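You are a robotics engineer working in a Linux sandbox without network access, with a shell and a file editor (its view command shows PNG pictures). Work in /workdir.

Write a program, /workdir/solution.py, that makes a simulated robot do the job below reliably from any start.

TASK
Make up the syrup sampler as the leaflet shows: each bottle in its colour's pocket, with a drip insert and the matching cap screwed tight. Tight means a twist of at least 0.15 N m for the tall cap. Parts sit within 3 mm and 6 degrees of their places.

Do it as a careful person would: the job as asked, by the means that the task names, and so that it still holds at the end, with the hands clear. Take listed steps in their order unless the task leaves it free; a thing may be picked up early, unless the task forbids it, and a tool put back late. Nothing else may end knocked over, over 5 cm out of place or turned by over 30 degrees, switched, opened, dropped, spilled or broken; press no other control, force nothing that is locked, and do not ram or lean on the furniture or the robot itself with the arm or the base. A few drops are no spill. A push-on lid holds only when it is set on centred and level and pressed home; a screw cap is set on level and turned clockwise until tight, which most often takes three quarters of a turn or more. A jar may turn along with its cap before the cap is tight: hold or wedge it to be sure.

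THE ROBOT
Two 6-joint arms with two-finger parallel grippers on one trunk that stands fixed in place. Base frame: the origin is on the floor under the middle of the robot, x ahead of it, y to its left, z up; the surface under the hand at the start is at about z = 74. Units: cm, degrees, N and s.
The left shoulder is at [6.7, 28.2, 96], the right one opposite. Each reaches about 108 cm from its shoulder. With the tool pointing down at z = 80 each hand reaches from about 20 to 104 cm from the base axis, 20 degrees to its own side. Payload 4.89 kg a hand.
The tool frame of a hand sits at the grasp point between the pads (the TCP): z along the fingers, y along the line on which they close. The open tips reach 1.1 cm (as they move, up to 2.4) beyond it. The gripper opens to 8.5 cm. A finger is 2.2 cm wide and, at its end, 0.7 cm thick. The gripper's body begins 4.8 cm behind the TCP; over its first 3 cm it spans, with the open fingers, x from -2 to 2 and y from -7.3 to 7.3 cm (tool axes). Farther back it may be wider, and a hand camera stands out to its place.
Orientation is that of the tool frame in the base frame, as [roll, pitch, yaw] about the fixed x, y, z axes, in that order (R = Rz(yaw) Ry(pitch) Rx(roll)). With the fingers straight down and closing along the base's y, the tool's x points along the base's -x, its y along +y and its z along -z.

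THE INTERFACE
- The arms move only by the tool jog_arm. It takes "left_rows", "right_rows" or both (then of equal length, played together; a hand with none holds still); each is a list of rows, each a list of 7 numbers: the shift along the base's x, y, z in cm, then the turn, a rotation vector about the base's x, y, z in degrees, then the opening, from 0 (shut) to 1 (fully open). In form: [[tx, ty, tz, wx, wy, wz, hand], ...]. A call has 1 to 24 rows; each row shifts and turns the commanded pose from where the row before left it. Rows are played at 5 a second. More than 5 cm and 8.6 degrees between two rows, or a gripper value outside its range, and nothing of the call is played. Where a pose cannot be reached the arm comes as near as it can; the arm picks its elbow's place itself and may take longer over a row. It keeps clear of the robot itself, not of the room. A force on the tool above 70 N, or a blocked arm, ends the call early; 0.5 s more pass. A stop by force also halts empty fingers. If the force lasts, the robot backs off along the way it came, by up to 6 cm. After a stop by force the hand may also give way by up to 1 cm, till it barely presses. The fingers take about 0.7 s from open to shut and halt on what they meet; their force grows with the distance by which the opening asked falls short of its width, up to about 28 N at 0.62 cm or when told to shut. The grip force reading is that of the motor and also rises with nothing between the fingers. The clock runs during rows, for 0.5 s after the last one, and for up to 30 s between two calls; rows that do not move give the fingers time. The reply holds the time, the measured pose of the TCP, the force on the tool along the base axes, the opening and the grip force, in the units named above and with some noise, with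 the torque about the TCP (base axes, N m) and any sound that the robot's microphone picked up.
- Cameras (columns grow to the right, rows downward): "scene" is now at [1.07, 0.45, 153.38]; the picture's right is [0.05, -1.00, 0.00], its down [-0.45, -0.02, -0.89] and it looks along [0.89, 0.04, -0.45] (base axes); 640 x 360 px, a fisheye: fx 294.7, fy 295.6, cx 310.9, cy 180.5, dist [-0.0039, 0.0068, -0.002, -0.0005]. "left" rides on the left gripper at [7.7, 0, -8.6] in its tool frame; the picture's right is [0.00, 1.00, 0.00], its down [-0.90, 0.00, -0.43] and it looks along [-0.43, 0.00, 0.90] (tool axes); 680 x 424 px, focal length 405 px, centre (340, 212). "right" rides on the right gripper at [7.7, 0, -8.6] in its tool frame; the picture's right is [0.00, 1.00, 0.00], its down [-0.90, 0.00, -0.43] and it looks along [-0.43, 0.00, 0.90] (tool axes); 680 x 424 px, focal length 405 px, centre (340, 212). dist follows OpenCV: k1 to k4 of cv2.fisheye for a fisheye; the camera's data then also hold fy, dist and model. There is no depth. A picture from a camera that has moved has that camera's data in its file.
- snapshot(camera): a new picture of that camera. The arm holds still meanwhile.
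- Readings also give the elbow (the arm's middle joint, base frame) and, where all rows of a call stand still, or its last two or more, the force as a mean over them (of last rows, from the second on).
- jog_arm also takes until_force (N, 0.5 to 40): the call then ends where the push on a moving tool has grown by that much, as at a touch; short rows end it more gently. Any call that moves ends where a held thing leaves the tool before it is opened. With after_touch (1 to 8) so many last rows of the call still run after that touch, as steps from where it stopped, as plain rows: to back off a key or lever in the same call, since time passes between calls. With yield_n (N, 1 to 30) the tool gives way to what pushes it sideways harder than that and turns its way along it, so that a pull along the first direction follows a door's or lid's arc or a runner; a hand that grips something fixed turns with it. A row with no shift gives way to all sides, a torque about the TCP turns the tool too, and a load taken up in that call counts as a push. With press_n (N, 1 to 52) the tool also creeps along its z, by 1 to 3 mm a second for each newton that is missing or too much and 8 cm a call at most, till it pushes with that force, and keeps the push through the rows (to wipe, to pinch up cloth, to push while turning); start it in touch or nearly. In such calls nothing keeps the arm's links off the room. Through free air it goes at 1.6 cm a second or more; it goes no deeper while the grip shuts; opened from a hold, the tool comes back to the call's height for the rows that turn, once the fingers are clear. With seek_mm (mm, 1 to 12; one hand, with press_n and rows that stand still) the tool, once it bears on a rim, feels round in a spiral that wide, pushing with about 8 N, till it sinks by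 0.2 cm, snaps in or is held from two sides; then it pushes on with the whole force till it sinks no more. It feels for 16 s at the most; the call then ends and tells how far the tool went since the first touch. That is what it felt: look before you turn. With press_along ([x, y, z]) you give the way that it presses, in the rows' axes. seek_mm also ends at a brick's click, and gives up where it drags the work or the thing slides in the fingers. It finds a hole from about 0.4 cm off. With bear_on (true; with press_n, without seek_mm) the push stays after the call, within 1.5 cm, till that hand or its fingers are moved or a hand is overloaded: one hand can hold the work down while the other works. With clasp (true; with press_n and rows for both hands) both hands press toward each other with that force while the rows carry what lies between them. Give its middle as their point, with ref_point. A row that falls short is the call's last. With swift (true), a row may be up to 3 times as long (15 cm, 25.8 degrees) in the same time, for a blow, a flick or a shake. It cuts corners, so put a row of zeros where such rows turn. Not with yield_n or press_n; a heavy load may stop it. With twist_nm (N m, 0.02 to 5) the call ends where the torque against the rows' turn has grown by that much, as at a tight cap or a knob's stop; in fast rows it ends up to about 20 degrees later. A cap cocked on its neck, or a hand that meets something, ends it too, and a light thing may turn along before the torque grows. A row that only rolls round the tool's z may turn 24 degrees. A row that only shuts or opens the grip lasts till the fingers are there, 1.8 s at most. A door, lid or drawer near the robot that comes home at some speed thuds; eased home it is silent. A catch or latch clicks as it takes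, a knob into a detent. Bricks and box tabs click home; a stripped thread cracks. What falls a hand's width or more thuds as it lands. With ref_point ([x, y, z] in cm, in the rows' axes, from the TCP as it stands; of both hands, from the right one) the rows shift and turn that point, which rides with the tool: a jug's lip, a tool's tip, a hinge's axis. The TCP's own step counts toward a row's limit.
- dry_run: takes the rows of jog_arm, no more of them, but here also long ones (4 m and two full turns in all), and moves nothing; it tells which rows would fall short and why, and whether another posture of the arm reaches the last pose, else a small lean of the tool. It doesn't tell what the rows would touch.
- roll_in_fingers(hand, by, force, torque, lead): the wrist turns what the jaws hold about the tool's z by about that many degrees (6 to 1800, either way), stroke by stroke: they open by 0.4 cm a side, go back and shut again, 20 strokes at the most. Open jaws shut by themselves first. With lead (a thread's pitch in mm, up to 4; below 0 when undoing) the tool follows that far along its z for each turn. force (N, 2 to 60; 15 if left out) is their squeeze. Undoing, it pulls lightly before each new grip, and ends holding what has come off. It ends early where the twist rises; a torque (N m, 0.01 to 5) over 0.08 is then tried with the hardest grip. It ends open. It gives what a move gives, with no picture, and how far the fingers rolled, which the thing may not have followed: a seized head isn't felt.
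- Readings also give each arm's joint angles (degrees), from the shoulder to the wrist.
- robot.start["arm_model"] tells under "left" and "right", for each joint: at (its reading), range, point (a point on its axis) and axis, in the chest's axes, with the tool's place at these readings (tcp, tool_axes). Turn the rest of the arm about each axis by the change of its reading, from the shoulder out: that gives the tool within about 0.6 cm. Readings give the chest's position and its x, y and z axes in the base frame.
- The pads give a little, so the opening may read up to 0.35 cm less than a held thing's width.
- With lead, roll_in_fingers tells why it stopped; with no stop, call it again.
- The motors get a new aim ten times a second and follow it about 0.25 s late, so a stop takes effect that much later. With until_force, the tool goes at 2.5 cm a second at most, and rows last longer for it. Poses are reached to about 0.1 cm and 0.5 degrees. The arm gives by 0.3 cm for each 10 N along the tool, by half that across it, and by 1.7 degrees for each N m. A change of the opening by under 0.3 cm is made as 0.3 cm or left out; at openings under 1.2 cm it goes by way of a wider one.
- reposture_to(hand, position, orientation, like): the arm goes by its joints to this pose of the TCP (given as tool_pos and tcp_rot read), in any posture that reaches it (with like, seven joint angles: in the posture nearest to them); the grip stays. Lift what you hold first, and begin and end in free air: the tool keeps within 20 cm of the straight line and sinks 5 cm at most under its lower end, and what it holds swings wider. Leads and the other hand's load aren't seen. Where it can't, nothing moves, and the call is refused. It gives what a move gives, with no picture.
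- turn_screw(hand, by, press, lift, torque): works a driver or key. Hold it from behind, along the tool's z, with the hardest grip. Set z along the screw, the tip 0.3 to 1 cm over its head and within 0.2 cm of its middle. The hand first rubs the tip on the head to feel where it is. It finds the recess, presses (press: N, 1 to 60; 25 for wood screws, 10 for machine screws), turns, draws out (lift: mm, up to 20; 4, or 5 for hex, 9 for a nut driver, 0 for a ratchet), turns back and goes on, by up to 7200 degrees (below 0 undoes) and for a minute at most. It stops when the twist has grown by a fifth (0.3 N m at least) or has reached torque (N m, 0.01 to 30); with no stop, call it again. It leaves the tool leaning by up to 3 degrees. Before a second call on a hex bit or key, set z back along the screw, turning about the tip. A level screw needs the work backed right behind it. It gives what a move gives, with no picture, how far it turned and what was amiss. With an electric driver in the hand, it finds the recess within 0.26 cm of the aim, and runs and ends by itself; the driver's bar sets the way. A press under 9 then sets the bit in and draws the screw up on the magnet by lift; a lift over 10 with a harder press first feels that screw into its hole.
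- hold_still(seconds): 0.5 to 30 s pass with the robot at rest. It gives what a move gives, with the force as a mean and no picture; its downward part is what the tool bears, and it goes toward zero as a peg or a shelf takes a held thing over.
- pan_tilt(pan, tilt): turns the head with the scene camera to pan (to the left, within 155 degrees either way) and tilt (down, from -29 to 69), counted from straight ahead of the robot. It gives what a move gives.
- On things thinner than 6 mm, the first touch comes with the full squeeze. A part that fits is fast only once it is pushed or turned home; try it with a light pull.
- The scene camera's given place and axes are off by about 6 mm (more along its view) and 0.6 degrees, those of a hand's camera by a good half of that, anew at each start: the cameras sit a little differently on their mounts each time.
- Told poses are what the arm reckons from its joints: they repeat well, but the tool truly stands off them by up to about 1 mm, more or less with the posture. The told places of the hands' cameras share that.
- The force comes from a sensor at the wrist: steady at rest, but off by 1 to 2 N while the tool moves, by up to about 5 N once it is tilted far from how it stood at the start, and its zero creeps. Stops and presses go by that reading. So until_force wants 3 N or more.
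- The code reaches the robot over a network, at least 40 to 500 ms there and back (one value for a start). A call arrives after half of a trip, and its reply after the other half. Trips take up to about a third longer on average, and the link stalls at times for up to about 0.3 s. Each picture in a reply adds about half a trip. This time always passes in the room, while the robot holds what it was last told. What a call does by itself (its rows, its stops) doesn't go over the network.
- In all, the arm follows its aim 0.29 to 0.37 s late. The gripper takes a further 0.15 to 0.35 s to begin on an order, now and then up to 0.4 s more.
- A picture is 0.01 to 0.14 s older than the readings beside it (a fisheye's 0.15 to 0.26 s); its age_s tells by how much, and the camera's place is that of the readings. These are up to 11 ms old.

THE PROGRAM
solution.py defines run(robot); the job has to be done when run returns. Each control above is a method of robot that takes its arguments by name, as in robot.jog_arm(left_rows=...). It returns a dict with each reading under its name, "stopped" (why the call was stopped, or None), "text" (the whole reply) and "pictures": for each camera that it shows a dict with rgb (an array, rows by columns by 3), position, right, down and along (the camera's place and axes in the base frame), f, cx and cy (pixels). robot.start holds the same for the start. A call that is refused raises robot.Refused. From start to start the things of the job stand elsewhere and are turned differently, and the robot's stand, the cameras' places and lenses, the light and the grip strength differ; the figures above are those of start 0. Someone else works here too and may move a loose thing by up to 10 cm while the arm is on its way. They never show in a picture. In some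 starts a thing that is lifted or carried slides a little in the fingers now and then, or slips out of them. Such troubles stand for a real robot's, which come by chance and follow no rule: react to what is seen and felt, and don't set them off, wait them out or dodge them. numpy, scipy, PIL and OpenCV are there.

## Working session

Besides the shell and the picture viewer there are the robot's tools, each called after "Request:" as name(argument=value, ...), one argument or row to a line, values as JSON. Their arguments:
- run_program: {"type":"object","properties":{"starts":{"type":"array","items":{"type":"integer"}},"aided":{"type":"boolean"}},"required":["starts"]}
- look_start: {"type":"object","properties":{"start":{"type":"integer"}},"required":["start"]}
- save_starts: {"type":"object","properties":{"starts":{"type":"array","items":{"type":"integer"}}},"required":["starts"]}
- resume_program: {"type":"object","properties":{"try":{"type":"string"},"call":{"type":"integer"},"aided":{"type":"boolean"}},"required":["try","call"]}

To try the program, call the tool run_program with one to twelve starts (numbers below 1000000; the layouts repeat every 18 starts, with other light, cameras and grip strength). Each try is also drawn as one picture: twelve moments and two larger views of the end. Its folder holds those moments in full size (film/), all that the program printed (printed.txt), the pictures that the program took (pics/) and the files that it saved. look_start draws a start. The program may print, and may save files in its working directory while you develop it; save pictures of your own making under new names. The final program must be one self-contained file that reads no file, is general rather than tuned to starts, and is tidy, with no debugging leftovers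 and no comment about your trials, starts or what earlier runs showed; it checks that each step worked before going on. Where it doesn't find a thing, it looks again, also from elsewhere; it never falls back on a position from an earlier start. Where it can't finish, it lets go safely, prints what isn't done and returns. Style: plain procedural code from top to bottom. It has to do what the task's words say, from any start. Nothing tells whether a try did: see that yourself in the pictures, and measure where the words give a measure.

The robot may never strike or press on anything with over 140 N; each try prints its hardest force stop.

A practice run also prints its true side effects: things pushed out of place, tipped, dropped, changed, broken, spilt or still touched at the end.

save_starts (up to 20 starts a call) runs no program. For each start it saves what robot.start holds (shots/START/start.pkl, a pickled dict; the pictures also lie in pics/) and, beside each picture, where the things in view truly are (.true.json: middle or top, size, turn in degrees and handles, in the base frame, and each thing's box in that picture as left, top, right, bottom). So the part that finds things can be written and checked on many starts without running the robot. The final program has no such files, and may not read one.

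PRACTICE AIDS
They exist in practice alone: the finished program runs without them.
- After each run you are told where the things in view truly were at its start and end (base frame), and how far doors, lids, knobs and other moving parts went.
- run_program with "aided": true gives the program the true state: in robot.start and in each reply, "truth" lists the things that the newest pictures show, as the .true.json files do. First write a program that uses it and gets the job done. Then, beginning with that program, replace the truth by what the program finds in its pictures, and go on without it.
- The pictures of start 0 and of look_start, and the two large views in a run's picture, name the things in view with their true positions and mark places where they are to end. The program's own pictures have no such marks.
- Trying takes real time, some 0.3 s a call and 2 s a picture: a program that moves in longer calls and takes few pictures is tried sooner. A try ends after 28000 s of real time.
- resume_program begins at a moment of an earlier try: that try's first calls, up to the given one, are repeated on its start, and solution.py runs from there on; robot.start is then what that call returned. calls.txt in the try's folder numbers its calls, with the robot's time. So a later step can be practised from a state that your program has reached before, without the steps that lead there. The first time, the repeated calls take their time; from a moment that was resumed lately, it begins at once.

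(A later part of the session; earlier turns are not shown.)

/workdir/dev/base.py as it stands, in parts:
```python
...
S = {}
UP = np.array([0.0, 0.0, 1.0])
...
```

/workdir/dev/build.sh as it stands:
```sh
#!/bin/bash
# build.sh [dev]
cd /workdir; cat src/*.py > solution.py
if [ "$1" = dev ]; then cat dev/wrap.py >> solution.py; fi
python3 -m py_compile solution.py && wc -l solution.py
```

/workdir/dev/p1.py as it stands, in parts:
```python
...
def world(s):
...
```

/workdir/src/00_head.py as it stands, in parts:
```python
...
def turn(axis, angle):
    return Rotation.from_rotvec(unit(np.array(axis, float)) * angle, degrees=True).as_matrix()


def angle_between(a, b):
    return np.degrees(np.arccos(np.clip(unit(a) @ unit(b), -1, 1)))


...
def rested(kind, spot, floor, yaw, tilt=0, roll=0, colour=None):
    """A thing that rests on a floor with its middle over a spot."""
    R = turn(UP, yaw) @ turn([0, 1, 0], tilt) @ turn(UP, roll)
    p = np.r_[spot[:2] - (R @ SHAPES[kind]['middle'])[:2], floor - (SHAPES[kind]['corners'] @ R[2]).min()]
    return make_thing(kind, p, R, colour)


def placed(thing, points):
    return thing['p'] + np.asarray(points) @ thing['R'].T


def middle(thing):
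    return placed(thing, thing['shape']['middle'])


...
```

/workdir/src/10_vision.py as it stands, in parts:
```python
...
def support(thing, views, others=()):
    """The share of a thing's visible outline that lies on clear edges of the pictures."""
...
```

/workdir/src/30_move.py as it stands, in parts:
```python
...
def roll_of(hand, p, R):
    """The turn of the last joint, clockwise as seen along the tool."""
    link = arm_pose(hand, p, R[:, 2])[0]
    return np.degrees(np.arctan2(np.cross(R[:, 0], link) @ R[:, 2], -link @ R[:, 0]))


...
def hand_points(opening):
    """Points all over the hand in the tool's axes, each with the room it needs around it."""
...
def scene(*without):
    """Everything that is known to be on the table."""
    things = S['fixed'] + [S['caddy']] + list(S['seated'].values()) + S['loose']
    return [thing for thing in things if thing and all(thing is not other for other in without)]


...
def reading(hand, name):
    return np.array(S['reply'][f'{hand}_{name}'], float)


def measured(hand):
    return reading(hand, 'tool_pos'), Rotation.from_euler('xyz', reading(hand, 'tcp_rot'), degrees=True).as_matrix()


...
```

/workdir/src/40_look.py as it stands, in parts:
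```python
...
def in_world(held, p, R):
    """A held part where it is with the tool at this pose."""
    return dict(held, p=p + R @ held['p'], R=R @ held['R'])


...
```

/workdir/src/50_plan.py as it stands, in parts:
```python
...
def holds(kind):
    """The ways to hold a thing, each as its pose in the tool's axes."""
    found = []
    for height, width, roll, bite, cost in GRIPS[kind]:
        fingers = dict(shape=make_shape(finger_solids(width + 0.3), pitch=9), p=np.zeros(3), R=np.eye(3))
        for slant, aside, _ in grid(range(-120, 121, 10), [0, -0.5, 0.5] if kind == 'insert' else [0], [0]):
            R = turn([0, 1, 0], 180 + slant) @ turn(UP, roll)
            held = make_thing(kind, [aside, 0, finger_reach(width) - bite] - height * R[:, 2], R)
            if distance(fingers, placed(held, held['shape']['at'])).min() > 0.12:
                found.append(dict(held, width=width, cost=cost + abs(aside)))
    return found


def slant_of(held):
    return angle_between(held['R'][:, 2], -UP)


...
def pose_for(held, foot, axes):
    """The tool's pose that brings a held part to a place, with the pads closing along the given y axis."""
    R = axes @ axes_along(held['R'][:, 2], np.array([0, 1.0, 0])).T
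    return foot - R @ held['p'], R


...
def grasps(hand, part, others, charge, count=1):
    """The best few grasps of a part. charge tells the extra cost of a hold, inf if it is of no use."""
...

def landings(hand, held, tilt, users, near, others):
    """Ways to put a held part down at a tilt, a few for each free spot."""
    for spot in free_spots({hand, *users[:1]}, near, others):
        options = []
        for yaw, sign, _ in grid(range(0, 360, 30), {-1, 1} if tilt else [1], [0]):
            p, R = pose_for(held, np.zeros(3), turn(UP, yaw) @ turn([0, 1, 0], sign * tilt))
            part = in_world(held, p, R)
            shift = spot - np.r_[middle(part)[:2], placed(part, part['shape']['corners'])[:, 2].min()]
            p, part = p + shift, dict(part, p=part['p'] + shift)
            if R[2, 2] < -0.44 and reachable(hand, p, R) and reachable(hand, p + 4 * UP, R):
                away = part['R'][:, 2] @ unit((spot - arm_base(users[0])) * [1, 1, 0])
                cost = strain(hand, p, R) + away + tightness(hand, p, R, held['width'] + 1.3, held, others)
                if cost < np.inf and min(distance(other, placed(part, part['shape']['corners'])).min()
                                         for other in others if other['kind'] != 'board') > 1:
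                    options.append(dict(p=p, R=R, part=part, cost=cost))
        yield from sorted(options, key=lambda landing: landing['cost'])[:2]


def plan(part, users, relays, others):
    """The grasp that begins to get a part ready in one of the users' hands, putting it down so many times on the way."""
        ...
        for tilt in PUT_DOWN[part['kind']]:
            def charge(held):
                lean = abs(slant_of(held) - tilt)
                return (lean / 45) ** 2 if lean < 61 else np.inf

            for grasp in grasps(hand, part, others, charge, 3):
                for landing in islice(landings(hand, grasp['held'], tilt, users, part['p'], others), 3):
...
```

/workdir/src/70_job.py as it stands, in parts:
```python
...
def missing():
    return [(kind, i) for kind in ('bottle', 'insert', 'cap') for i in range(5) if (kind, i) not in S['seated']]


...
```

```bash
cd /workdir && sed -i 's/{-1, 1} if tilt else \[1\]/[-1, 1] if tilt else [1]/' src/50_plan.py && sed -i '1a np.set_printoptions(legacy="1.25")' dev/p1.py && python3 dev/p1.py
```

```text
{'bottle': 50, 'cap': 50, 'insert': 184, 'caddy': 11} 0.19791841506958008
19 1 caddy [72.9 12.3] [74.6, 80.3] 1127 (array([70. , 11.5]), 10, [73.3, 76.3]) 1.5
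     cap [ 75. -33.  75.] 90 relays 1 ('right', 4.1, 'slant', 60, 'w', 2.9, 'lean', 30, 4.2) 0.2
20 2 caddy [75.9 10.1] [72.1, 89.6] 790 (array([64.,  4.]), 10, [63.8, 76.3]) 1.1
     cap [ 56. -22.  75.] 90 relays 1 ('right', 5.0, 'slant', 50, 'w', 2.9, 'lean', 40, 3.6) 0.2
     cap [ 94. -28.  75.] 90 relays 1 ('right', 3.8, 'slant', 60, 'w', 2.9, 'lean', 30, 4.2) 0.1
     insert [ 78. -27.  76.] 111 relays 1 ('left', 5.1, 'slant', 70, 'w', 2.04, 'lean', 41, 3.3) 1.6
21 3 caddy [71.7 21.3] [70.7, 92.7] 849 (array([65.5, 16. ]), 60, [67.7, 75.9]) 1.2
     insert [ 51. -25.  75.] 111 relays 3 None 3.7
     bottle [93. 46. 76.] 90 relays 1 ('left', 2.6, 'slant', 50, 'w', 3.6, 'lean', 40, 4.9) 0.2
     bottle [65. 62. 76.] 90 relays 1 ('left', 2.1, 'slant', 50, 'w', 3.6, 'lean', 40, 4.9) 0.1
     cap [ 89. -16.  75.] 90 relays 1 ('right', 3.2, 'slant', 60, 'w', 2.9, 'lean', 30, 4.2) 0.1
     cap [ 51. -23.  75.] 90 relays 3 None 1.4
22 4 caddy [80.8 11.7] [83.6, 89.0] 705 (array([71.5, 10. ]), 20, [75.3, 76.8]) 0.9
     insert [ 62. -24.  75.] 111 relays 3 None 8.2
     cap [ 62. -18.  75.] 90 relays 1 ('right', 4.9, 'slant', 50, 'w', 2.9, 'lean', 40, 4.2) 0.2
     cap [ 95. -15.  76.] 0 relays 1 ('right', 0.3, 'slant', 10, 'w', 2.9, 'lean', 10, 4.2) 0.2
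23 5 caddy [85.1 -1.2] [92.9, 87.0] 794 (array([68.5,  1. ]), 40, [75.8, 71.7]) 1.0
     bottle [67. 46. 76.] 90 relays 1 ('left', 2.1, 'slant', 50, 'w', 3.6, 'lean', 40, 4.9) 0.1
     insert [ 82. -22.  75.] 62 relays 0 ('right', 7.1, 'slant', 10, 'w', 1.22, 'lean', 52, 2.5) 0.1
     cap [ 96. -20.  75.] 90 relays 2 ('right', 1.3, 'slant', 100, 'w', 2.9, 'lean', 10, 4.2) 0.7
     insert [ 97. -35.  75.] 62 relays 1 ('right', 3.9, 'slant', 60, 'w', 1.22, 'lean', 2, 2.5) 0.6
     cap [ 92. -48.  75.] 90 relays 1 ('right', 3.8, 'slant', 50, 'w', 2.9, 'lean', 40, 4.2) 0.1
24 6 caddy [75.5 12.7] [78.4, 87.5] 687 (array([68.5,  8.5]), 20, [74.1, 76.4]) 1.0
     cap [84. -4. 75.] 90 relays 2 ('right', 2.5, 'slant', 90, 'w', 2.9, 'lean', 0, 4.2) 1.3
     cap [92. -3. 75.] 90 relays 1 ('right', 3.7, 'slant', 60, 'w', 2.9, 'lean', 30, 4.2) 0.1
25 7 caddy [76.5 -1.7] [77.5, 82.1] 1438 (array([67., -2.]), 0, [70.7, 74.4]) 2.1
     cap [ 90. -22.  75.] 90 relays 2 ('right', 1.3, 'slant', 100, 'w', 2.9, 'lean', 10, 4.2) 0.9
     cap [ 70. -17.  75.] 90 relays 1 ('right', 4.9, 'slant', 50, 'w', 2.9, 'lean', 40, 3.6) 0.1
     cap [ 90. -36.  75.] 90 relays 2 ('right', 0.0, 'slant', 90, 'w', 2.9, 'lean', 0, 4.2) 0.7
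26 8 caddy [73.2 12.1] [76.0, 86.6] 555 (array([64.,  7.]), 0, [69.9, 76.4]) 0.9
     insert [ 61. -36.  75.] 111 relays 1 ('right', 5.4, 'slant', 80, 'w', 2.04, 'lean', 31, 3.3) 0.6
     cap [ 66. -10.  75.] 90 relays 1 ('right', 3.5, 'slant', 50, 'w', 2.9, 'lean', 40, 4.2) 0.2
     insert [ 85. -37.  75.] 111 relays 3 None 3.2
27 9 caddy [79.6  2.6] [86.3, 84.9] 429 (array([71.5,  8.5]), 30, [75.8, 75.5]) 0.8
     cap [ 78. -14.  75.] 90 relays 2 ('right', 0.6, 'slant', 90, 'w', 2.9, 'lean', 0, 4.2) 1.3
     cap [ 63. -15.  75.] 90 relays 1 ('right', 3.5, 'slant', 50, 'w', 2.9, 'lean', 40, 4.2) 0.1
28 10 caddy [77.8  3.2] [78.7, 87.7] 874 (array([68.5, -3.5]), 10, [75.0, 76.5]) 1.1
     bottle [84. 49. 76.] 90 relays 1 ('left', 2.5, 'slant', 60, 'w', 3.6, 'lean', 30, 4.9) 0.1
29 11 caddy [82.9  2.8] [89.1, 86.1] 955 (array([71.5,  7. ]), 20, [76.4, 74.7]) 1.1
     cap [ 92. -42.  75.] 90 relays 1 ('right', 4.1, 'slant', 50, 'w', 2.9, 'lean', 40, 4.2) 0.1
     cap [ 95. -18.  76.] 0 relays 1 ('right', 0.5, 'slant', 10, 'w', 2.9, 'lean', 10, 4.2) 0.3
     cap [ 97. -25.  76.] 0 relays 1 ('right', 0.5, 'slant', 10, 'w', 2.9, 'lean', 10, 4.2) 0.3
31 13 caddy [61.4 13.3] [62.0, 80.8] 876 (array([59.5,  8.5]), 0, [62.0, 76.3]) 1.1
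     cap [ 58. -37.  75.] 90 relays 2 ('right', 1.9, 'slant', 70, 'w', 2.9, 'lean', 20, 4.2) 1.2
32 14 caddy [75.   1.7] [73.5, 83.2] 808 (array([67. , -0.5]), 0, [69.0, 75.6]) 1.1
     cap [ 86. -15.  75.] 90 relays 1 ('right', 3.3, 'slant', 50, 'w', 2.9, 'lean', 40, 4.2) 0.1
33 15 caddy [76.6 17.4] [72.8, 95.0] 819 (array([62.5,  4. ]), 10, [65.7, 75.9]) 1.0
     bottle [93. 40. 76.] 90 relays 1 ('left', 3.7, 'slant', 60, 'w', 3.6, 'lean', 30, 4.9) 0.1
     cap [89. -8. 75.] 90 relays 1 ('right', 3.8, 'slant', 60, 'w', 2.9, 'lean', 30, 4.2) 0.2
     cap [ 89. -15.  75.] 90 relays 2 ('right', 2.2, 'slant', 90, 'w', 2.9, 'lean', 0, 3.6) 1.3
34 16 caddy [68.4  9.3] [65.9, 83.6] 993 (array([62.5,  4. ]), 0, [62.6, 75.8]) 1.2
     bottle [76. 55. 76.] 90 relays 1 ('left', 2.3, 'slant', 50, 'w', 3.6, 'lean', 40, 4.9) 0.1
     insert [ 48. -20.  75.] 62 relays 0 ('right', 6.4, 'slant', 0, 'w', 1.22, 'lean', 62, 2.5) 0.1
     insert [ 47. -29.  75.] 111 relays 3 None 3.7
35 17 caddy [77.4 11.5] [80.2, 89.5] 619 (array([68.5,  8.5]), 30, [74.0, 76.1]) 0.9
     cap [ 55. -23.  75.] 90 relays 1 ('right', 3.8, 'slant', 60, 'w', 2.9, 'lean', 30, 4.2) 0.2
     cap [ 58. -41.  75.] 90 relays 2 ('right', 2.0, 'slant', 110, 'w', 2.9, 'lean', 20, 4.2) 1.1
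```

```bash
cd /workdir && python3 - <<'E'
def sub(f,a,b):
    s=open(f).read(); assert s.count(a)==1,(f,a,s.count(a)); open(f,'w').write(s.replace(a,b))
P='/workdir/src/50_plan.py'
sub(P,'''            def charge(held):
                lean = abs(slant_of(held) - tilt)
                return (lean / 45) ** 2 if lean < 61 else np.inf

            for grasp in grasps(hand, part, others, charge, 3):''','''            for grasp in grasps(hand, part, others, lambda held: landing_cost(held, tilt), 3):''')
sub(P,'''def landings(hand''','''def landing_cost(held, tilt):
    """How badly a hold suits putting the part down at a tilt, for the lean of the hand and its room over the table."""
    costs = [np.inf]
    for sign in (-1, 1):
        p, R = pose_for(held, np.zeros(3), turn([0, 1, 0], sign * tilt))
        part, points = in_world(held, p, R), hand_points(round(held['width'], 1))
        over = (p[2] + points[:, :3] @ R[2] - points[:, 3]).min() - placed(part, part['shape']['corners'])[:, 2].min()
        if R[2, 2] < -0.45 and over > 0.15:
            costs.append((angle_between(R[:, 2], -UP) / 45) ** 2 + 5 * max(0, 0.5 - over))
    return min(costs)


def landings(hand''')
E
cat > dev/p2.py <<'E'
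__name__='x'; exec(open('/workdir/dev/p1.py').read())
world(19); S['loose']=[]
for kind,tilt in (('insert',111),('insert',62),('insert',180),('cap',90),('cap',180),('bottle',90)):
  for spot in ([50,-28],[92,-38]):
    out=[]
    for yaw in range(0,360,45):
        part=rested(kind,np.array(spot+[0.]),74,yaw,tilt); t0=time.time()
        for r in range(4):
            g=plan(part,['right'],r,scene())
            if g: break
        out.append(g and f"{r}:{g['hand'][0]} c{g['cost']:.1f} s{slant_of(g['held']):.0f} w{g['held']['width']:.0f} l{angle_between(g['R'][:,2],-UP):.0f} {time.time()-t0:.0f}s")
    print(kind,tilt,spot,out)
E
python3 dev/p2.py
```

```text
insert 111 [50, -28] ['1:r c5.3 s110 w2 l1 0s', '1:r c5.4 s110 w2 l1 0s', '1:r c5.6 s60 w2 l51 0s', '1:r c5.5 s110 w2 l1 0s', '1:r c5.3 s110 w2 l1 0s', '1:r c5.5 s110 w2 l1 0s', '1:r c5.6 s60 w2 l51 0s', '1:r c5.5 s110 w2 l1 0s']
insert 111 [92, -38] ['1:r c5.3 s110 w2 l1 0s', '1:r c5.5 s110 w2 l1 0s', '1:r c5.6 s110 w2 l1 0s', '1:r c5.4 s110 w2 l1 0s', '1:r c5.3 s110 w2 l1 0s', '1:r c5.5 s110 w2 l1 0s', '1:r c5.6 s110 w2 l1 0s', '1:r c5.4 s110 w2 l1 0s']
insert 62 [50, -28] ['0:r c2.4 s0 w1 l62 0s', '0:r c2.4 s0 w1 l62 0s', '0:r c2.5 s0 w1 l62 0s', '0:r c2.8 s0 w1 l62 0s', '1:r c1.2 s60 w1 l2 0s', '1:r c1.4 s60 w1 l2 0s', '0:r c2.5 s0 w1 l62 0s', '0:r c2.4 s0 w1 l62 0s']
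insert 62 [92, -38] ['1:r c1.3 s70 w1 l8 0s', '1:r c1.4 s70 w1 l8 0s', '0:r c3.2 s0 w1 l62 0s', '0:r c3.0 s20 w1 l42 0s', '0:r c2.9 s20 w1 l42 0s', '0:r c3.1 s20 w1 l42 0s', '0:r c3.0 s0 w1 l62 0s', '1:r c1.4 s70 w1 l8 0s']
insert 180 [50, -28] [None, None, None, None, None, None, None, None]
insert 180 [92, -38] [None, None, None, None, None, None, None, None]
cap 90 [50, -28] ['1:r c3.0 s50 w3 l40 0s', '1:r c3.1 s50 w3 l40 0s', '1:r c3.2 s50 w3 l40 0s', '1:r c3.4 s60 w3 l30 0s', '1:l c3.2 s50 w3 l40 0s', '1:l c3.4 s50 w3 l40 0s', '1:r c3.2 s50 w3 l40 0s', '1:r c3.1 s50 w3 l40 0s']
cap 90 [92, -38] ['2:r c0.0 s90 w3 l0 0s', '2:r c0.2 s90 w3 l0 0s', '1:r c3.5 s50 w3 l40 0s', '1:r c3.2 s50 w3 l40 0s', '1:r c3.0 s50 w3 l40 0s', '1:r c3.2 s50 w3 l40 0s', '1:r c3.3 s50 w3 l40 0s', '2:r c0.1 s90 w3 l0 0s']
cap 180 [50, -28] ['2:r c3.6 s120 w3 l60 1s', '2:r c3.6 s120 w3 l60 1s', '2:r c3.6 s120 w3 l60 1s', '2:r c3.6 s120 w3 l60 1s', '2:r c3.6 s120 w3 l60 1s', '2:r c3.6 s120 w3 l60 1s', '2:r c3.6 s120 w3 l60 1s', '2:r c3.6 s120 w3 l60 1s']
cap 180 [92, -38] ['2:r c3.9 s120 w3 l60 0s', '2:r c3.9 s120 w3 l60 0s', '2:r c3.9 s120 w3 l60 0s', '2:r c3.9 s120 w3 l60 0s', '2:r c3.9 s120 w3 l60 0s', '2:r c3.9 s120 w3 l60 0s', '2:r c3.9 s120 w3 l60 0s', '2:r c3.9 s120 w3 l60 0s']
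bottle 90 [50, -28] ['1:r c2.1 s50 w4 l40 0s', '1:r c2.2 s50 w4 l40 0s', '1:r c2.3 s50 w4 l40 0s', '1:r c2.8 s30 w4 l60 0s', '1:l c2.3 s50 w4 l40 0s', '1:l c2.5 s60 w4 l30 0s', '1:r c2.3 s50 w4 l40 0s', '1:r c2.2 s50 w4 l40 0s']
bottle 90 [92, -38] ['2:r c0.0 s90 w4 l0 0s', '2:r c0.2 s90 w4 l0 0s', '1:r c2.6 s50 w4 l40 0s', '1:r c2.2 s50 w4 l40 0s', '1:r c2.1 s50 w4 l40 0s', '1:r c2.3 s50 w4 l40 0s', '1:r c2.3 s50 w4 l40 0s', '2:r c0.1 s90 w4 l0 0s']
```

```bash
cd /workdir && sed -i 's/grid(range(-120, 121, 10), \[0, -0.5/grid(range(-150, 151, 10), [0, -0.5/' src/50_plan.py && cat > dev/wrap.py <<'E'


# ================================================================ development wrapper
import pickle as _pk, time as _tm, traceback as _tb, sys as _sys
np.set_printoptions(precision=2, suppress=True, linewidth=220, legacy='1.25')
_D = dict(n=0, pics=0, truth=[], log=None, depth=0, hook=None)


def _log(*a):
    print(f"{_D['n']:4d} p{_D['pics']:<3d} {S.get('reply', {}).get('time_s', 0):6.1f} " + '  ' * _D['depth'], *a, file=_D['log'], flush=True)


def _err(t):
    key = {'caddy': 'caddy', 'bottle': ' bottle', 'cap': 'tall cap', 'insert': 'insert'}[t['kind']]
    c = [u for u in _D['truth'] if key in u['name']]
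    if not c:
        return ''
    u = min(c, key=lambda u: np.linalg.norm(middle(t) - u['centre']))
    return f" [err {middle(t) - u['centre']} tilt {u['tilt']}{' ' + u['name'][7:10] if t['kind'] == 'bottle' else ''}]"


def _th(t):
    return t and f"{t['kind']}/{t['colour']} {middle(t)} tilt {angle_between(t['R'][:, 2], UP):.0f} m{t.get('merit', 0):.2f}{_err(t)}"


def _state():
    strip = lambda t: {k: (np.copy(v) if k in 'pR' else v) for k, v in t.items() if k not in ('shape', 'views')} if t else t
    return dict(white=dict(S['white']), blur=dict(S['blur']), mount=dict(S['mount']), colours=S['colours'], caddy=strip(S['caddy']),
                fixed=[strip(t) for t in S['fixed']], loose=[strip(t) for t in S['loose']], seated={k: strip(t) for k, t in S['seated'].items()},
                held={k: strip(t) for k, t in S['held'].items()}, reply={k: v for k, v in S['reply'].items() if k not in ('pictures', 'text')},
                stack=[f.name for f in _tb.extract_stack() if not f.name.startswith(('_', '<'))])


class _Robot:
    def __init__(self, robot):
        self.robot, self.start, self.Refused = robot, robot.start, robot.Refused
        self.rec = None if getattr(robot, 'fake', 0) else open('rec.pkl', 'wb')
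        self.keep('start', {}, robot.start)

    def keep(self, name, kw, r):
        if self.rec:
            r = dict(r, pictures={h: {k: v for k, v in q.items() if k != 'rgb'} for h, q in r.get('pictures', {}).items()})
            _pk.dump((name, kw, r, _state() if name == 'snapshot' else None), self.rec)
            self.rec.flush()

    def __getattr__(self, name):
        def _call(**kw):
            _D['n'] += 1
            try:
                r = getattr(self.robot, name)(**kw)
            except self.Refused as e:
                _log('REFUSED', name, e)
                self.keep('refused', kw, dict(text=str(e)))
                raise
            self.keep(name, kw, r)
            if name == 'snapshot':
                _D['pics'] += 1
                _D['truth'] = r.get('truth') or []
            else:
                extra = [l[:160] for l in r['text'].split('\n') if l and not l.startswith(('left_', 'right_', 'chest', 'head', 'time_s', 'left joints', 'right joints', 'truth'))]
                h = S['turn']
                if (extra and name == 'jog_arm') or r['stopped'] or _D.get('verbose'):
                    _log('.', {k: v for k, v in kw.items() if 'rows' not in k}, r[h + '_tool_pos'], 'roll', r[h + '_joint angles'][-1], 'F', r[h + '_ft_force'], 'T', r[h + '_wrist_torque'], 'o', r[h + '_opening'], extra)
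            return r
        return _call


def _trace(name, before=None, after=None, verbose=False):
    f = globals()[name]

    def _g(*a, **k):
        if before:
            _log(name, before(*a, **k))
            _D['depth'] += 1
        _D['verbose'] = _D.get('verbose', 0) + verbose
        t0 = _tm.process_time()
        try:
            r = f(*a, **k)
        except Setback as e:
            if not getattr(e, 'told', 0):
                e.told = 1
                _log('SETBACK', e, '@', '>'.join(x.name for x in _tb.extract_tb(e.__traceback__) if not x.name.startswith('_')))
            raise
        finally:
            _D['depth'] -= bool(before)
            _D['verbose'] -= verbose
        if after:
            _log(name, '->', after(r, *a, **k), f'({_tm.process_time() - t0:.1f}s)')
        return r
    globals()[name] = _g


_w = lambda h: in_world(S['held'][h], *measured(h))
_hd = lambda h: f"p {S['held'][h]['p']} axis {S['held'][h]['R'][:, 2]} {S['held'][h]['colour']} o {reading(h, 'opening')}{_err(_w(h))}"
_trace('advance')
_trace('recover', lambda: '')
_trace('search', lambda k: k)
_trace('clear_way', lambda k: '')
_trace('calibrate', None, lambda r, h: f"{h} mount {S['mount'][h][0] - CAMERA_AT} {_th(S['caddy'])} leaflet {S['leaflet'] and (S['leaflet']['p'], S['leaflet']['R'][:, 0])}")
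_trace('read_pockets', None, lambda r, v: r)
_trace('survey_board', None, lambda r, h: f"{S['boards'][h][0]['p']} rings {len(S['boards'][h]) - 1}" + ''.join('\n' + ' ' * 24 + _th(t) for t in S['loose'] if h == 'right' or 1))
_trace('check_caddy', None, lambda r, h: _th(S['caddy']))
_trace('inspect', None, lambda r, h, p: f"{_th(r)} was {middle(p)}; loose {len(S['loose'])}")
_trace('pick', lambda p, g: f"{p['kind']} {g['hand']} cost {g['cost']:.1f} slant {slant_of(g['held']):.0f} lean {angle_between(g['R'][:, 2], -UP):.0f} roll {roll_of(g['hand'], g['p'], g['R']):.0f} open {g['opening']:.1f}", lambda r, p, g: _hd(g['hand']))
_trace('check_held', None, lambda r, h, v: f"{r} {_hd(h)} sup {support(in_world(S['held'][h], v['p'], v['R']), [v]):.2f}")
_trace('creep', None, lambda r, h, *a: f"{r:.2f} F {reading(h, 'ft_force')}")
_trace('land', lambda h, f, a: f'{f} tilt {angle_between(a[:, 2], UP):.0f}')
_trace('set_in', lambda h, i: f'{i} {S["colours"][i]}')
_trace('hover', None, lambda r, h, i: f"roll {roll_of(h, *S['aim'][h]):.0f} {_th(S['seated'].get(('bottle', i)) or S['caddy'])}")
_trace('screw_on', lambda h, i: i, lambda r, h, i: f'{r:.2f}', True)
_trace('confirm', None, lambda r, h, k, i, c: _th(S['seated'][k, i]))
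_run = run


def run(robot):
    _D.update(n=0, pics=0, depth=0, log=open('log.txt', 'w') if not getattr(robot, 'fake', 0) else robot.out)
    try:
        _run(_Robot(robot))
    except BaseException:
        _log(_tb.format_exc())
        raise
    _log('END missing', missing())
E
dev/build.sh dev; ls runs/009_start20/pics | head; head -5 runs/009_start20/calls.txt
```

```text
1709 solution.py
000_left.json
000_left.png
000_right.json
000_right.png
000_scene.json
000_scene.png
004_left.json
004_left.png
006_left.json
006_left.png
1 2.6 s jog_arm
2 5.0 s jog_arm
3 5.4 s snapshot
4 8.2 s jog_arm
5 8.6 s snapshot
```

Request:
run_program(
  starts=[0,30,34],
  aided=true,
)

```text
start 0: the program crashed; ended at 21 s after 13 calls; force stops 0; side effects: none; picture: runs/010_start0/film.png
truly, at the start (base frame, cm): sampler caddy middle [72.0, 13.7, 75.7], turned -29.0 degrees; square vanilla bottle middle [74.5, 45.2, 79.1], turned 28.0 degrees; drip insert middle [71.9, -22.7, 76.0], turned -152.0 degrees; square cherry bottle middle [72.5, 58.6, 79.1], turned 58.0 degrees; drip insert middle [72.1, -3.4, 76.0], turned -118.0 degrees; square mint bottle middle [82.6, 42.6, 79.1], turned -59.0 degrees; drip insert middle [77.4, -25.3, 75.2], turned 72.0 degrees; square lavender bottle middle [60.8, 54.8, 79.1], turned 18.0 degrees; drip insert middle [57.9, -3.8, 76.0], turned 27.0 degrees; square ginger bottle middle [84.0, 53.2, 79.1], turned 69.0 degrees; drip insert middle [54.8, -11.1, 76.0], turned -50.0 degrees; tall cap middle [80.7, -19.6, 76.3], turned -70.0 degrees; tall cap middle [77.0, -5.4, 76.3], turned 133.0 degrees; tall cap middle [88.8, -18.9, 75.4], turned 96.0 degrees; tall cap middle [64.7, -23.6, 76.3], turned -168.0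 degrees; tall cap middle [84.5, -6.7, 76.3], turned -35.0 degrees
truly, at the end (base frame, cm): sampler caddy middle [72.0, 13.7, 75.7], turned -29.0 degrees; square vanilla bottle middle [74.5, 45.2, 79.1], turned 28.0 degrees; drip insert middle [71.9, -22.7, 76.0], turned -152.0 degrees; drip insert middle [72.1, -3.4, 76.0], turned -118.0 degrees; square mint bottle middle [82.6, 42.6, 79.1], turned -59.0 degrees; drip insert middle [77.4, -25.3, 75.2], turned 72.0 degrees; drip insert middle [57.9, -3.8, 76.0], turned 27.0 degrees; tall cap middle [80.7, -19.6, 76.3], turned -70.0 degrees; tall cap middle [77.0, -5.4, 76.3], turned 133.0 degrees; tall cap middle [88.8, -18.9, 75.4], turned 96.0 degrees; tall cap middle [64.7, -23.6, 76.3], turned -168.0 degrees; tall cap middle [84.5, -6.7, 76.3], turned -35.0 degrees; sampler leaflet middle [103.8, 14.7, 87.3], turned -96.0 degrees; cap board middle [69.8, -13.3, 74.9], turned -91.0 degrees; bottle board middle [72.3, 48.3, 74.4], turned -86.0 degrees; spares board middle [73.2, 11.6, 51.4], turned -91.0 degrees
Traceback (most recent call last):
  File "solution.py", line 1705, in run
    _run(_Robot(robot))
    ~~~~^^^^^^^^^^^^^^^
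  File "solution.py", line 1577, in run
    advance()
    ~~~~~~~^^
  File "solution.py", line 1665, in _g
    r = f(*a, **k)
  File "solution.py", line 1556, in advance
    views = calibrate(hand)
  File "solution.py", line 1675, in _g
    _log(name, '->', after(r, *a, **k), f'({_tm.process_time() - t0:.1f}s)')
    ~~~~^^^^^^^^^^^^^^^^^^^^^^^^^^^^^^^^^^^^^^^^^^^^^^^^^^^^^^^^^^^^^^^^^^^^
  File "solution.py", line 1597, in _log
    print(f"{_D['n']:4d} p{_D['pics']:<3d} {S.get('reply', {}).get('time_s', 0):6.1f} " + '  ' * _D['depth'], *a, file=_D['log'], flush=True)
    ~~~~~^^^^^^^^^^^^^^^^^^^^^^^^^^^^^^^^^^^^^^^^^^^^^^^^^^^^^^^^^^^^^^^^^^^^^^^^^^^^^^^^^^^^^^^^^^^^^^^^^^^^^^^^^^^^^^^^^^^^^^^^^^^^^^^^^^^^
AttributeError: 'function' object has no attribute 'write'

During handling of the above exception, another exception occurred:

Traceback (most recent call last):
  File "solution.py", line 1707, in run
    _log(_tb.format_exc())
    ~~~~^^^^^^^^^^^^^^^^^^
  File "solution.py", line 1597, in _log
    print(f"{_D['n']:4d} p{_D['pics']:<3d} {S.get('reply', {}).get('time_s', 0):6.1f} " + '  ' * _D['depth'], *a, file=_D['log'], flush=True)
    ~~~~~^^^^^^^^^^^^^^^^^^^^^^^^^^^^^^^^^^^^^^^^^^^^^^^^^^^^^^^^^^^^^^^^^^^^^^^^^^^^^^^^^^^^^^^^^^^^^^^^^^^^^^^^^^^^^^^^^^^^^^^^^^^^^^^^^^^^
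AttributeError: 'function' object has no attribute 'write'

start 30: the program crashed; ended at 28 s after 13 calls; force stops 0; side effects: none; picture: runs/010_start30/film.png
truly, at the start (base frame, cm): sampler caddy middle [73.7, 11.2, 75.7], turned 139.0 degrees; square vanilla bottle middle [78.0, 42.0, 79.1], turned -174.0 degrees; drip insert middle [67.7, -35.2, 76.0], turned -103.0 degrees; square cherry bottle middle [68.8, 47.6, 79.1], turned -159.0 degrees; drip insert middle [62.2, -26.4, 76.0], turned -86.0 degrees; square mint bottle middle [79.3, 33.5, 79.1], turned -19.0 degrees; drip insert middle [55.4, -27.4, 76.0], turned -43.0 degrees; square lavender bottle middle [61.4, 49.3, 79.1], turned -30.0 degrees; drip insert middle [60.4, -34.8, 76.0], turned 157.0 degrees; square ginger bottle middle [71.8, 36.5, 79.1], turned -91.0 degrees; drip insert middle [74.4, -28.6, 76.0], turned -95.0 degrees; tall cap middle [73.7, -15.5, 76.3], turned -86.0 degrees; tall cap middle [64.7, -13.5, 76.3], turned -73.0 degrees; tall cap middle [70.3, -28.9, 76.3], turned -92.0 degrees; tall cap middle [85.7, -31.5, 76.3], turned 96.0 degrees; tall cap middle [85.3, -19.7, 76.3], turned 178.0 degrees
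truly, at the end (base frame, cm): sampler caddy middle [73.7, 11.2, 75.7], turned 139.0 degrees; square vanilla bottle middle [78.0, 42.0, 79.1], turned -174.0 degrees; drip insert middle [67.7, -35.2, 76.0], turned -103.0 degrees; square cherry bottle middle [68.8, 47.6, 79.1], turned -159.0 degrees; drip insert middle [62.2, -26.4, 76.0], turned -86.0 degrees; square mint bottle middle [79.3, 33.5, 79.1], turned -19.0 degrees; drip insert middle [55.4, -27.4, 76.0], turned -43.0 degrees; square lavender bottle middle [61.4, 49.3, 79.1], turned -30.0 degrees; drip insert middle [60.4, -34.8, 76.0], turned 157.0 degrees; square ginger bottle middle [71.8, 36.5, 79.1], turned -91.0 degrees; drip insert middle [74.4, -28.6, 76.0], turned -95.0 degrees; tall cap middle [73.7, -15.5, 76.3], turned -86.0 degrees; tall cap middle [64.7, -13.5, 76.3], turned -73.0 degrees; tall cap middle [70.3, -28.9, 76.3], turned -92.0 degrees; tall cap middle [85.7, -31.5, 76.3], turned 96.0 degrees; tall cap middle [85.3, -19.7, 76.3], turned 178.0 degrees
Traceback (most recent call last):
  File "solution.py", line 1705, in run
    _run(_Robot(robot))
    ~~~~^^^^^^^^^^^^^^^
  File "solution.py", line 1577, in run
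    advance()
    ~~~~~~~^^
  File "solution.py", line 1665, in _g
    r = f(*a, **k)
  File "solution.py", line 1556, in advance
    views = calibrate(hand)
  File "solution.py", line 1675, in _g
    _log(name, '->', after(r, *a, **k), f'({_tm.process_time() - t0:.1f}s)')
    ~~~~^^^^^^^^^^^^^^^^^^^^^^^^^^^^^^^^^^^^^^^^^^^^^^^^^^^^^^^^^^^^^^^^^^^^
  File "solution.py", line 1597, in _log
    print(f"{_D['n']:4d} p{_D['pics']:<3d} {S.get('reply', {}).get('time_s', 0):6.1f} " + '  ' * _D['depth'], *a, file=_D['log'], flush=True)
    ~~~~~^^^^^^^^^^^^^^^^^^^^^^^^^^^^^^^^^^^^^^^^^^^^^^^^^^^^^^^^^^^^^^^^^^^^^^^^^^^^^^^^^^^^^^^^^^^^^^^^^^^^^^^^^^^^^^^^^^^^^^^^^^^^^^^^^^^^
AttributeError: 'function' object has no attribute 'write'

During handling of the above exception, another exception occurred:

Traceback (most recent call last):
  File "solution.py", line 1707, in run
    _log(_tb.format_exc())
    ~~~~^^^^^^^^^^^^^^^^^^
  File "solution.py", line 1597, in _log
    print(f"{_D['n']:4d} p{_D['pics']:<3d} {S.get('reply', {}).get('time_s', 0):6.1f} " + '  ' * _D['depth'], *a, file=_D['log'], flush=True)
    ~~~~~^^^^^^^^^^^^^^^^^^^^^^^^^^^^^^^^^^^^^^^^^^^^^^^^^^^^^^^^^^^^^^^^^^^^^^^^^^^^^^^^^^^^^^^^^^^^^^^^^^^^^^^^^^^^^^^^^^^^^^^^^^^^^^^^^^^^
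AttributeError: 'function' object has no attribute 'write'

start 34: the program crashed; ended at 25 s after 13 calls; force stops 0; side effects: none; picture: runs/010_start34/film.png
truly, at the start (base frame, cm): sampler caddy middle [68.4, 9.3, 75.7], turned -130.0 degrees; square vanilla bottle middle [79.8, 42.4, 79.1], turned 177.0 degrees; drip insert middle [80.2, -19.6, 76.0], turned -5.0 degrees; square cherry bottle middle [53.2, 40.5, 79.1], turned -103.0 degrees; square mint bottle middle [73.5, 30.7, 79.1], turned -148.0 degrees; drip insert middle [58.9, -29.4, 76.0], turned -34.0 degrees; square lavender bottle middle [76.1, 55.3, 75.8], turned 171.0 degrees; drip insert middle [47.9, -20.2, 75.0], turned 111.0 degrees; square ginger bottle middle [69.8, 43.6, 79.1], turned 123.0 degrees; drip insert middle [74.4, -31.4, 76.0], turned 70.0 degrees; tall cap middle [58.3, -21.5, 76.3], turned 53.0 degrees; tall cap middle [66.6, -26.4, 76.3], turned -164.0 degrees; tall cap middle [80.5, -13.0, 76.3], turned 4.0 degrees; tall cap middle [73.8, -20.7, 76.3], turned -130.0 degrees; tall cap middle [50.2, -12.8, 76.3], turned -173.0 degrees; bottle board middle [65.8, 38.7, 74.4], turned -91.0 degrees
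truly, at the end (base frame, cm): sampler caddy middle [68.4, 9.3, 75.7], turned -130.0 degrees; square vanilla bottle middle [79.8, 42.4, 79.1], turned 177.0 degrees; drip insert middle [80.2, -19.6, 76.0], turned -5.0 degrees; square cherry bottle middle [53.2, 40.5, 79.1], turned -103.0 degrees; drip insert middle [47.1, -29.4, 74.9], turned 126.0 degrees; square mint bottle middle [73.5, 30.7, 79.1], turned -148.0 degrees; drip insert middle [58.9, -29.4, 76.0], turned -34.0 degrees; square ginger bottle middle [69.8, 43.6, 79.1], turned 123.0 degrees; drip insert middle [74.4, -31.4, 76.0], turned 70.0 degrees; tall cap middle [58.3, -21.5, 76.3], turned 53.0 degrees; tall cap middle [66.6, -26.4, 76.3], turned -164.0 degrees; tall cap middle [80.5, -13.0, 76.3], turned 4.0 degrees; tall cap middle [73.8, -20.7, 76.3], turned -130.0 degrees; tall cap middle [50.2, -12.8, 76.3], turned -173.0 degrees; sampler leaflet middle [100.5, 5.5, 87.3], turned -97.0 degrees; bottle board middle [65.8, 38.7, 74.4], turned -91.0 degrees
Traceback (most recent call last):
  File "solution.py", line 1705, in run
    _run(_Robot(robot))
    ~~~~^^^^^^^^^^^^^^^
  File "solution.py", line 1577, in run
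    advance()
    ~~~~~~~^^
  File "solution.py", line 1665, in _g
    r = f(*a, **k)
  File "solution.py", line 1556, in advance
    views = calibrate(hand)
  File "solution.py", line 1675, in _g
    _log(name, '->', after(r, *a, **k), f'({_tm.process_time() - t0:.1f}s)')
    ~~~~^^^^^^^^^^^^^^^^^^^^^^^^^^^^^^^^^^^^^^^^^^^^^^^^^^^^^^^^^^^^^^^^^^^^
  File "solution.py", line 1597, in _log
    print(f"{_D['n']:4d} p{_D['pics']:<3d} {S.get('reply', {}).get('time_s', 0):6.1f} " + '  ' * _D['depth'], *a, file=_D['log'], flush=True)
    ~~~~~^^^^^^^^^^^^^^^^^^^^^^^^^^^^^^^^^^^^^^^^^^^^^^^^^^^^^^^^^^^^^^^^^^^^^^^^^^^^^^^^^^^^^^^^^^^^^^^^^^^^^^^^^^^^^^^^^^^^^^^^^^^^^^^^^^^^
AttributeError: 'function' object has no attribute 'write'

During handling of the above exception, another exception occurred:

Traceback (most recent call last):
  File "solution.py", line 1707, in run
    _log(_tb.format_exc())
    ~~~~^^^^^^^^^^^^^^^^^^
  File "solution.py", line 1597, in _log
    print(f"{_D['n']:4d} p{_D['pics']:<3d} {S.get('reply', {}).get('time_s', 0):6.1f} " + '  ' * _D['depth'], *a, file=_D['log'], flush=True)
    ~~~~~^^^^^^^^^^^^^^^^^^^^^^^^^^^^^^^^^^^^^^^^^^^^^^^^^^^^^^^^^^^^^^^^^^^^^^^^^^^^^^^^^^^^^^^^^^^^^^^^^^^^^^^^^^^^^^^^^^^^^^^^^^^^^^^^^^^^
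AttributeError: 'function' object has no attribute 'write'
```

```bash
cd /workdir && sed -i "s/getattr(robot, 'fake', 0)/_D.get('out')/g; s/else robot.out)/else _D['out'])/" dev/wrap.py && dev/build.sh dev; pip list 2>/dev/null | grep -i -E "flake|lint|ruff"; ls runs/010_start0 runs/010_start0/pics | head -40; cat runs/010_start0/calls.txt | head -20
```

```text
1709 solution.py
runs/010_start0:
calls.txt
film
film.png
pics
printed.txt
solution.py

runs/010_start0/pics:
000_left.json
000_left.png
000_right.json
000_right.png
000_scene.json
000_scene.png
005_left.json
005_left.png
007_left.json
007_left.png
011_left.json
011_left.png
013_left.json
013_left.png
016_left.json
016_left.png
1 4.7 s jog_arm
2 6.4 s jog_arm
3 8.5 s jog_arm
4 8.6 s snapshot
5 10.1 s jog_arm
6 10.2 s snapshot
7 15.9 s jog_arm
8 17.0 s jog_arm
9 17.0 s snapshot
10 19.0 s jog_arm
11 19.1 s snapshot
12 21.1 s jog_arm
13 21.1 s snapshot
```

Request:
run_program(
  starts=[30],
  aided=true,
)

```text
start 30: the program crashed; ended at 195 s after 68 calls; force stops 0; side effects: none; picture: runs/011_start30/film.png
truly, at the start (base frame, cm): sampler caddy middle [73.7, 11.2, 75.7], turned 139.0 degrees; square vanilla bottle middle [78.0, 42.0, 79.1], turned -174.0 degrees; drip insert middle [67.7, -35.2, 76.0], turned -103.0 degrees; square cherry bottle middle [68.8, 47.6, 79.1], turned -159.0 degrees; drip insert middle [62.2, -26.4, 76.0], turned -86.0 degrees; square mint bottle middle [79.3, 33.5, 79.1], turned -19.0 degrees; drip insert middle [55.4, -27.4, 76.0], turned -43.0 degrees; square lavender bottle middle [61.4, 49.3, 79.1], turned -30.0 degrees; drip insert middle [60.4, -34.8, 76.0], turned 157.0 degrees; square ginger bottle middle [71.8, 36.5, 79.1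], turned -91.0 degrees; drip insert middle [74.4, -28.6, 76.0], turned -95.0 degrees; tall cap middle [73.7, -15.5, 76.3], turned -86.0 degrees; tall cap middle [64.7, -13.5, 76.3], turned -73.0 degrees; tall cap middle [70.3, -28.9, 76.3], turned -92.0 degrees; tall cap middle [85.7, -31.5, 76.3], turned 96.0 degrees; tall cap middle [85.3, -19.7, 76.3], turned 178.0 degrees
truly, at the end (base frame, cm): sampler caddy middle [71.5, 10.2, 75.7], turned 129.0 degrees; square vanilla bottle middle [78.0, 42.0, 79.1], turned -174.0 degrees; drip insert middle [67.7, -35.2, 76.0], turned -103.0 degrees; square cherry bottle middle [68.8, 47.6, 79.1], turned -159.0 degrees; drip insert middle [62.2, -26.4, 76.0], turned -86.0 degrees; square mint bottle middle [79.3, 33.5, 79.1], turned -19.0 degrees; drip insert middle [55.4, -27.4, 76.0], turned -43.0 degrees; square lavender bottle middle [61.4, 49.3, 79.1], turned -30.0 degrees; drip insert middle [60.4, -34.8, 76.0], turned 157.0 degrees; square ginger bottle middle [71.8, 36.5, 79.1], turned -91.0 degrees; drip insert middle [74.4, -28.6, 76.0], turned -95.0 degrees; tall cap middle [73.7, -15.5, 76.3], turned -86.0 degrees; tall cap middle [64.7, -13.5, 76.3], turned -73.0 degrees; tall cap middle [70.3, -28.9, 76.3], turned -92.0 degrees; tall cap middle [85.7, -31.5, 76.3], turned 96.0 degrees; tall cap middle [85.3, -19.7, 76.3], turned 178.0 degrees
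Traceback (most recent call last):
  File "solution.py", line 1705, in run
    _run(_Robot(robot))
    ~~~~^^^^^^^^^^^^^^^
  File "solution.py", line 1577, in run
    advance()
    ~~~~~~~^^
  File "solution.py", line 1665, in _g
    r = f(*a, **k)
  File "solution.py", line 1561, in advance
    fit_next(missing()[0][0])
    ~~~~~~~~^^^^^^^^^^^^^^^^^
  File "solution.py", line 1501, in fit_next
    part = inspect(hand, rough)
  File "solution.py", line 1665, in _g
    r = f(*a, **k)
  File "solution.py", line 1159, in inspect
    refresh_parts(views, centre, 7)
    ~~~~~~~~~~~~~^^^^^^^^^^^^^^^^^^
  File "solution.py", line 892, in refresh_parts
    found += [again] * (again['merit'] > LEAST_MERIT[old['kind']])
             ~~~~~~~~^~~~~~~~~~~~~~~~~~~~~~~~~~~~~~~~~~~~~~~~~~~~~
TypeError: can't multiply sequence by non-int of type 'numpy.bool'
```

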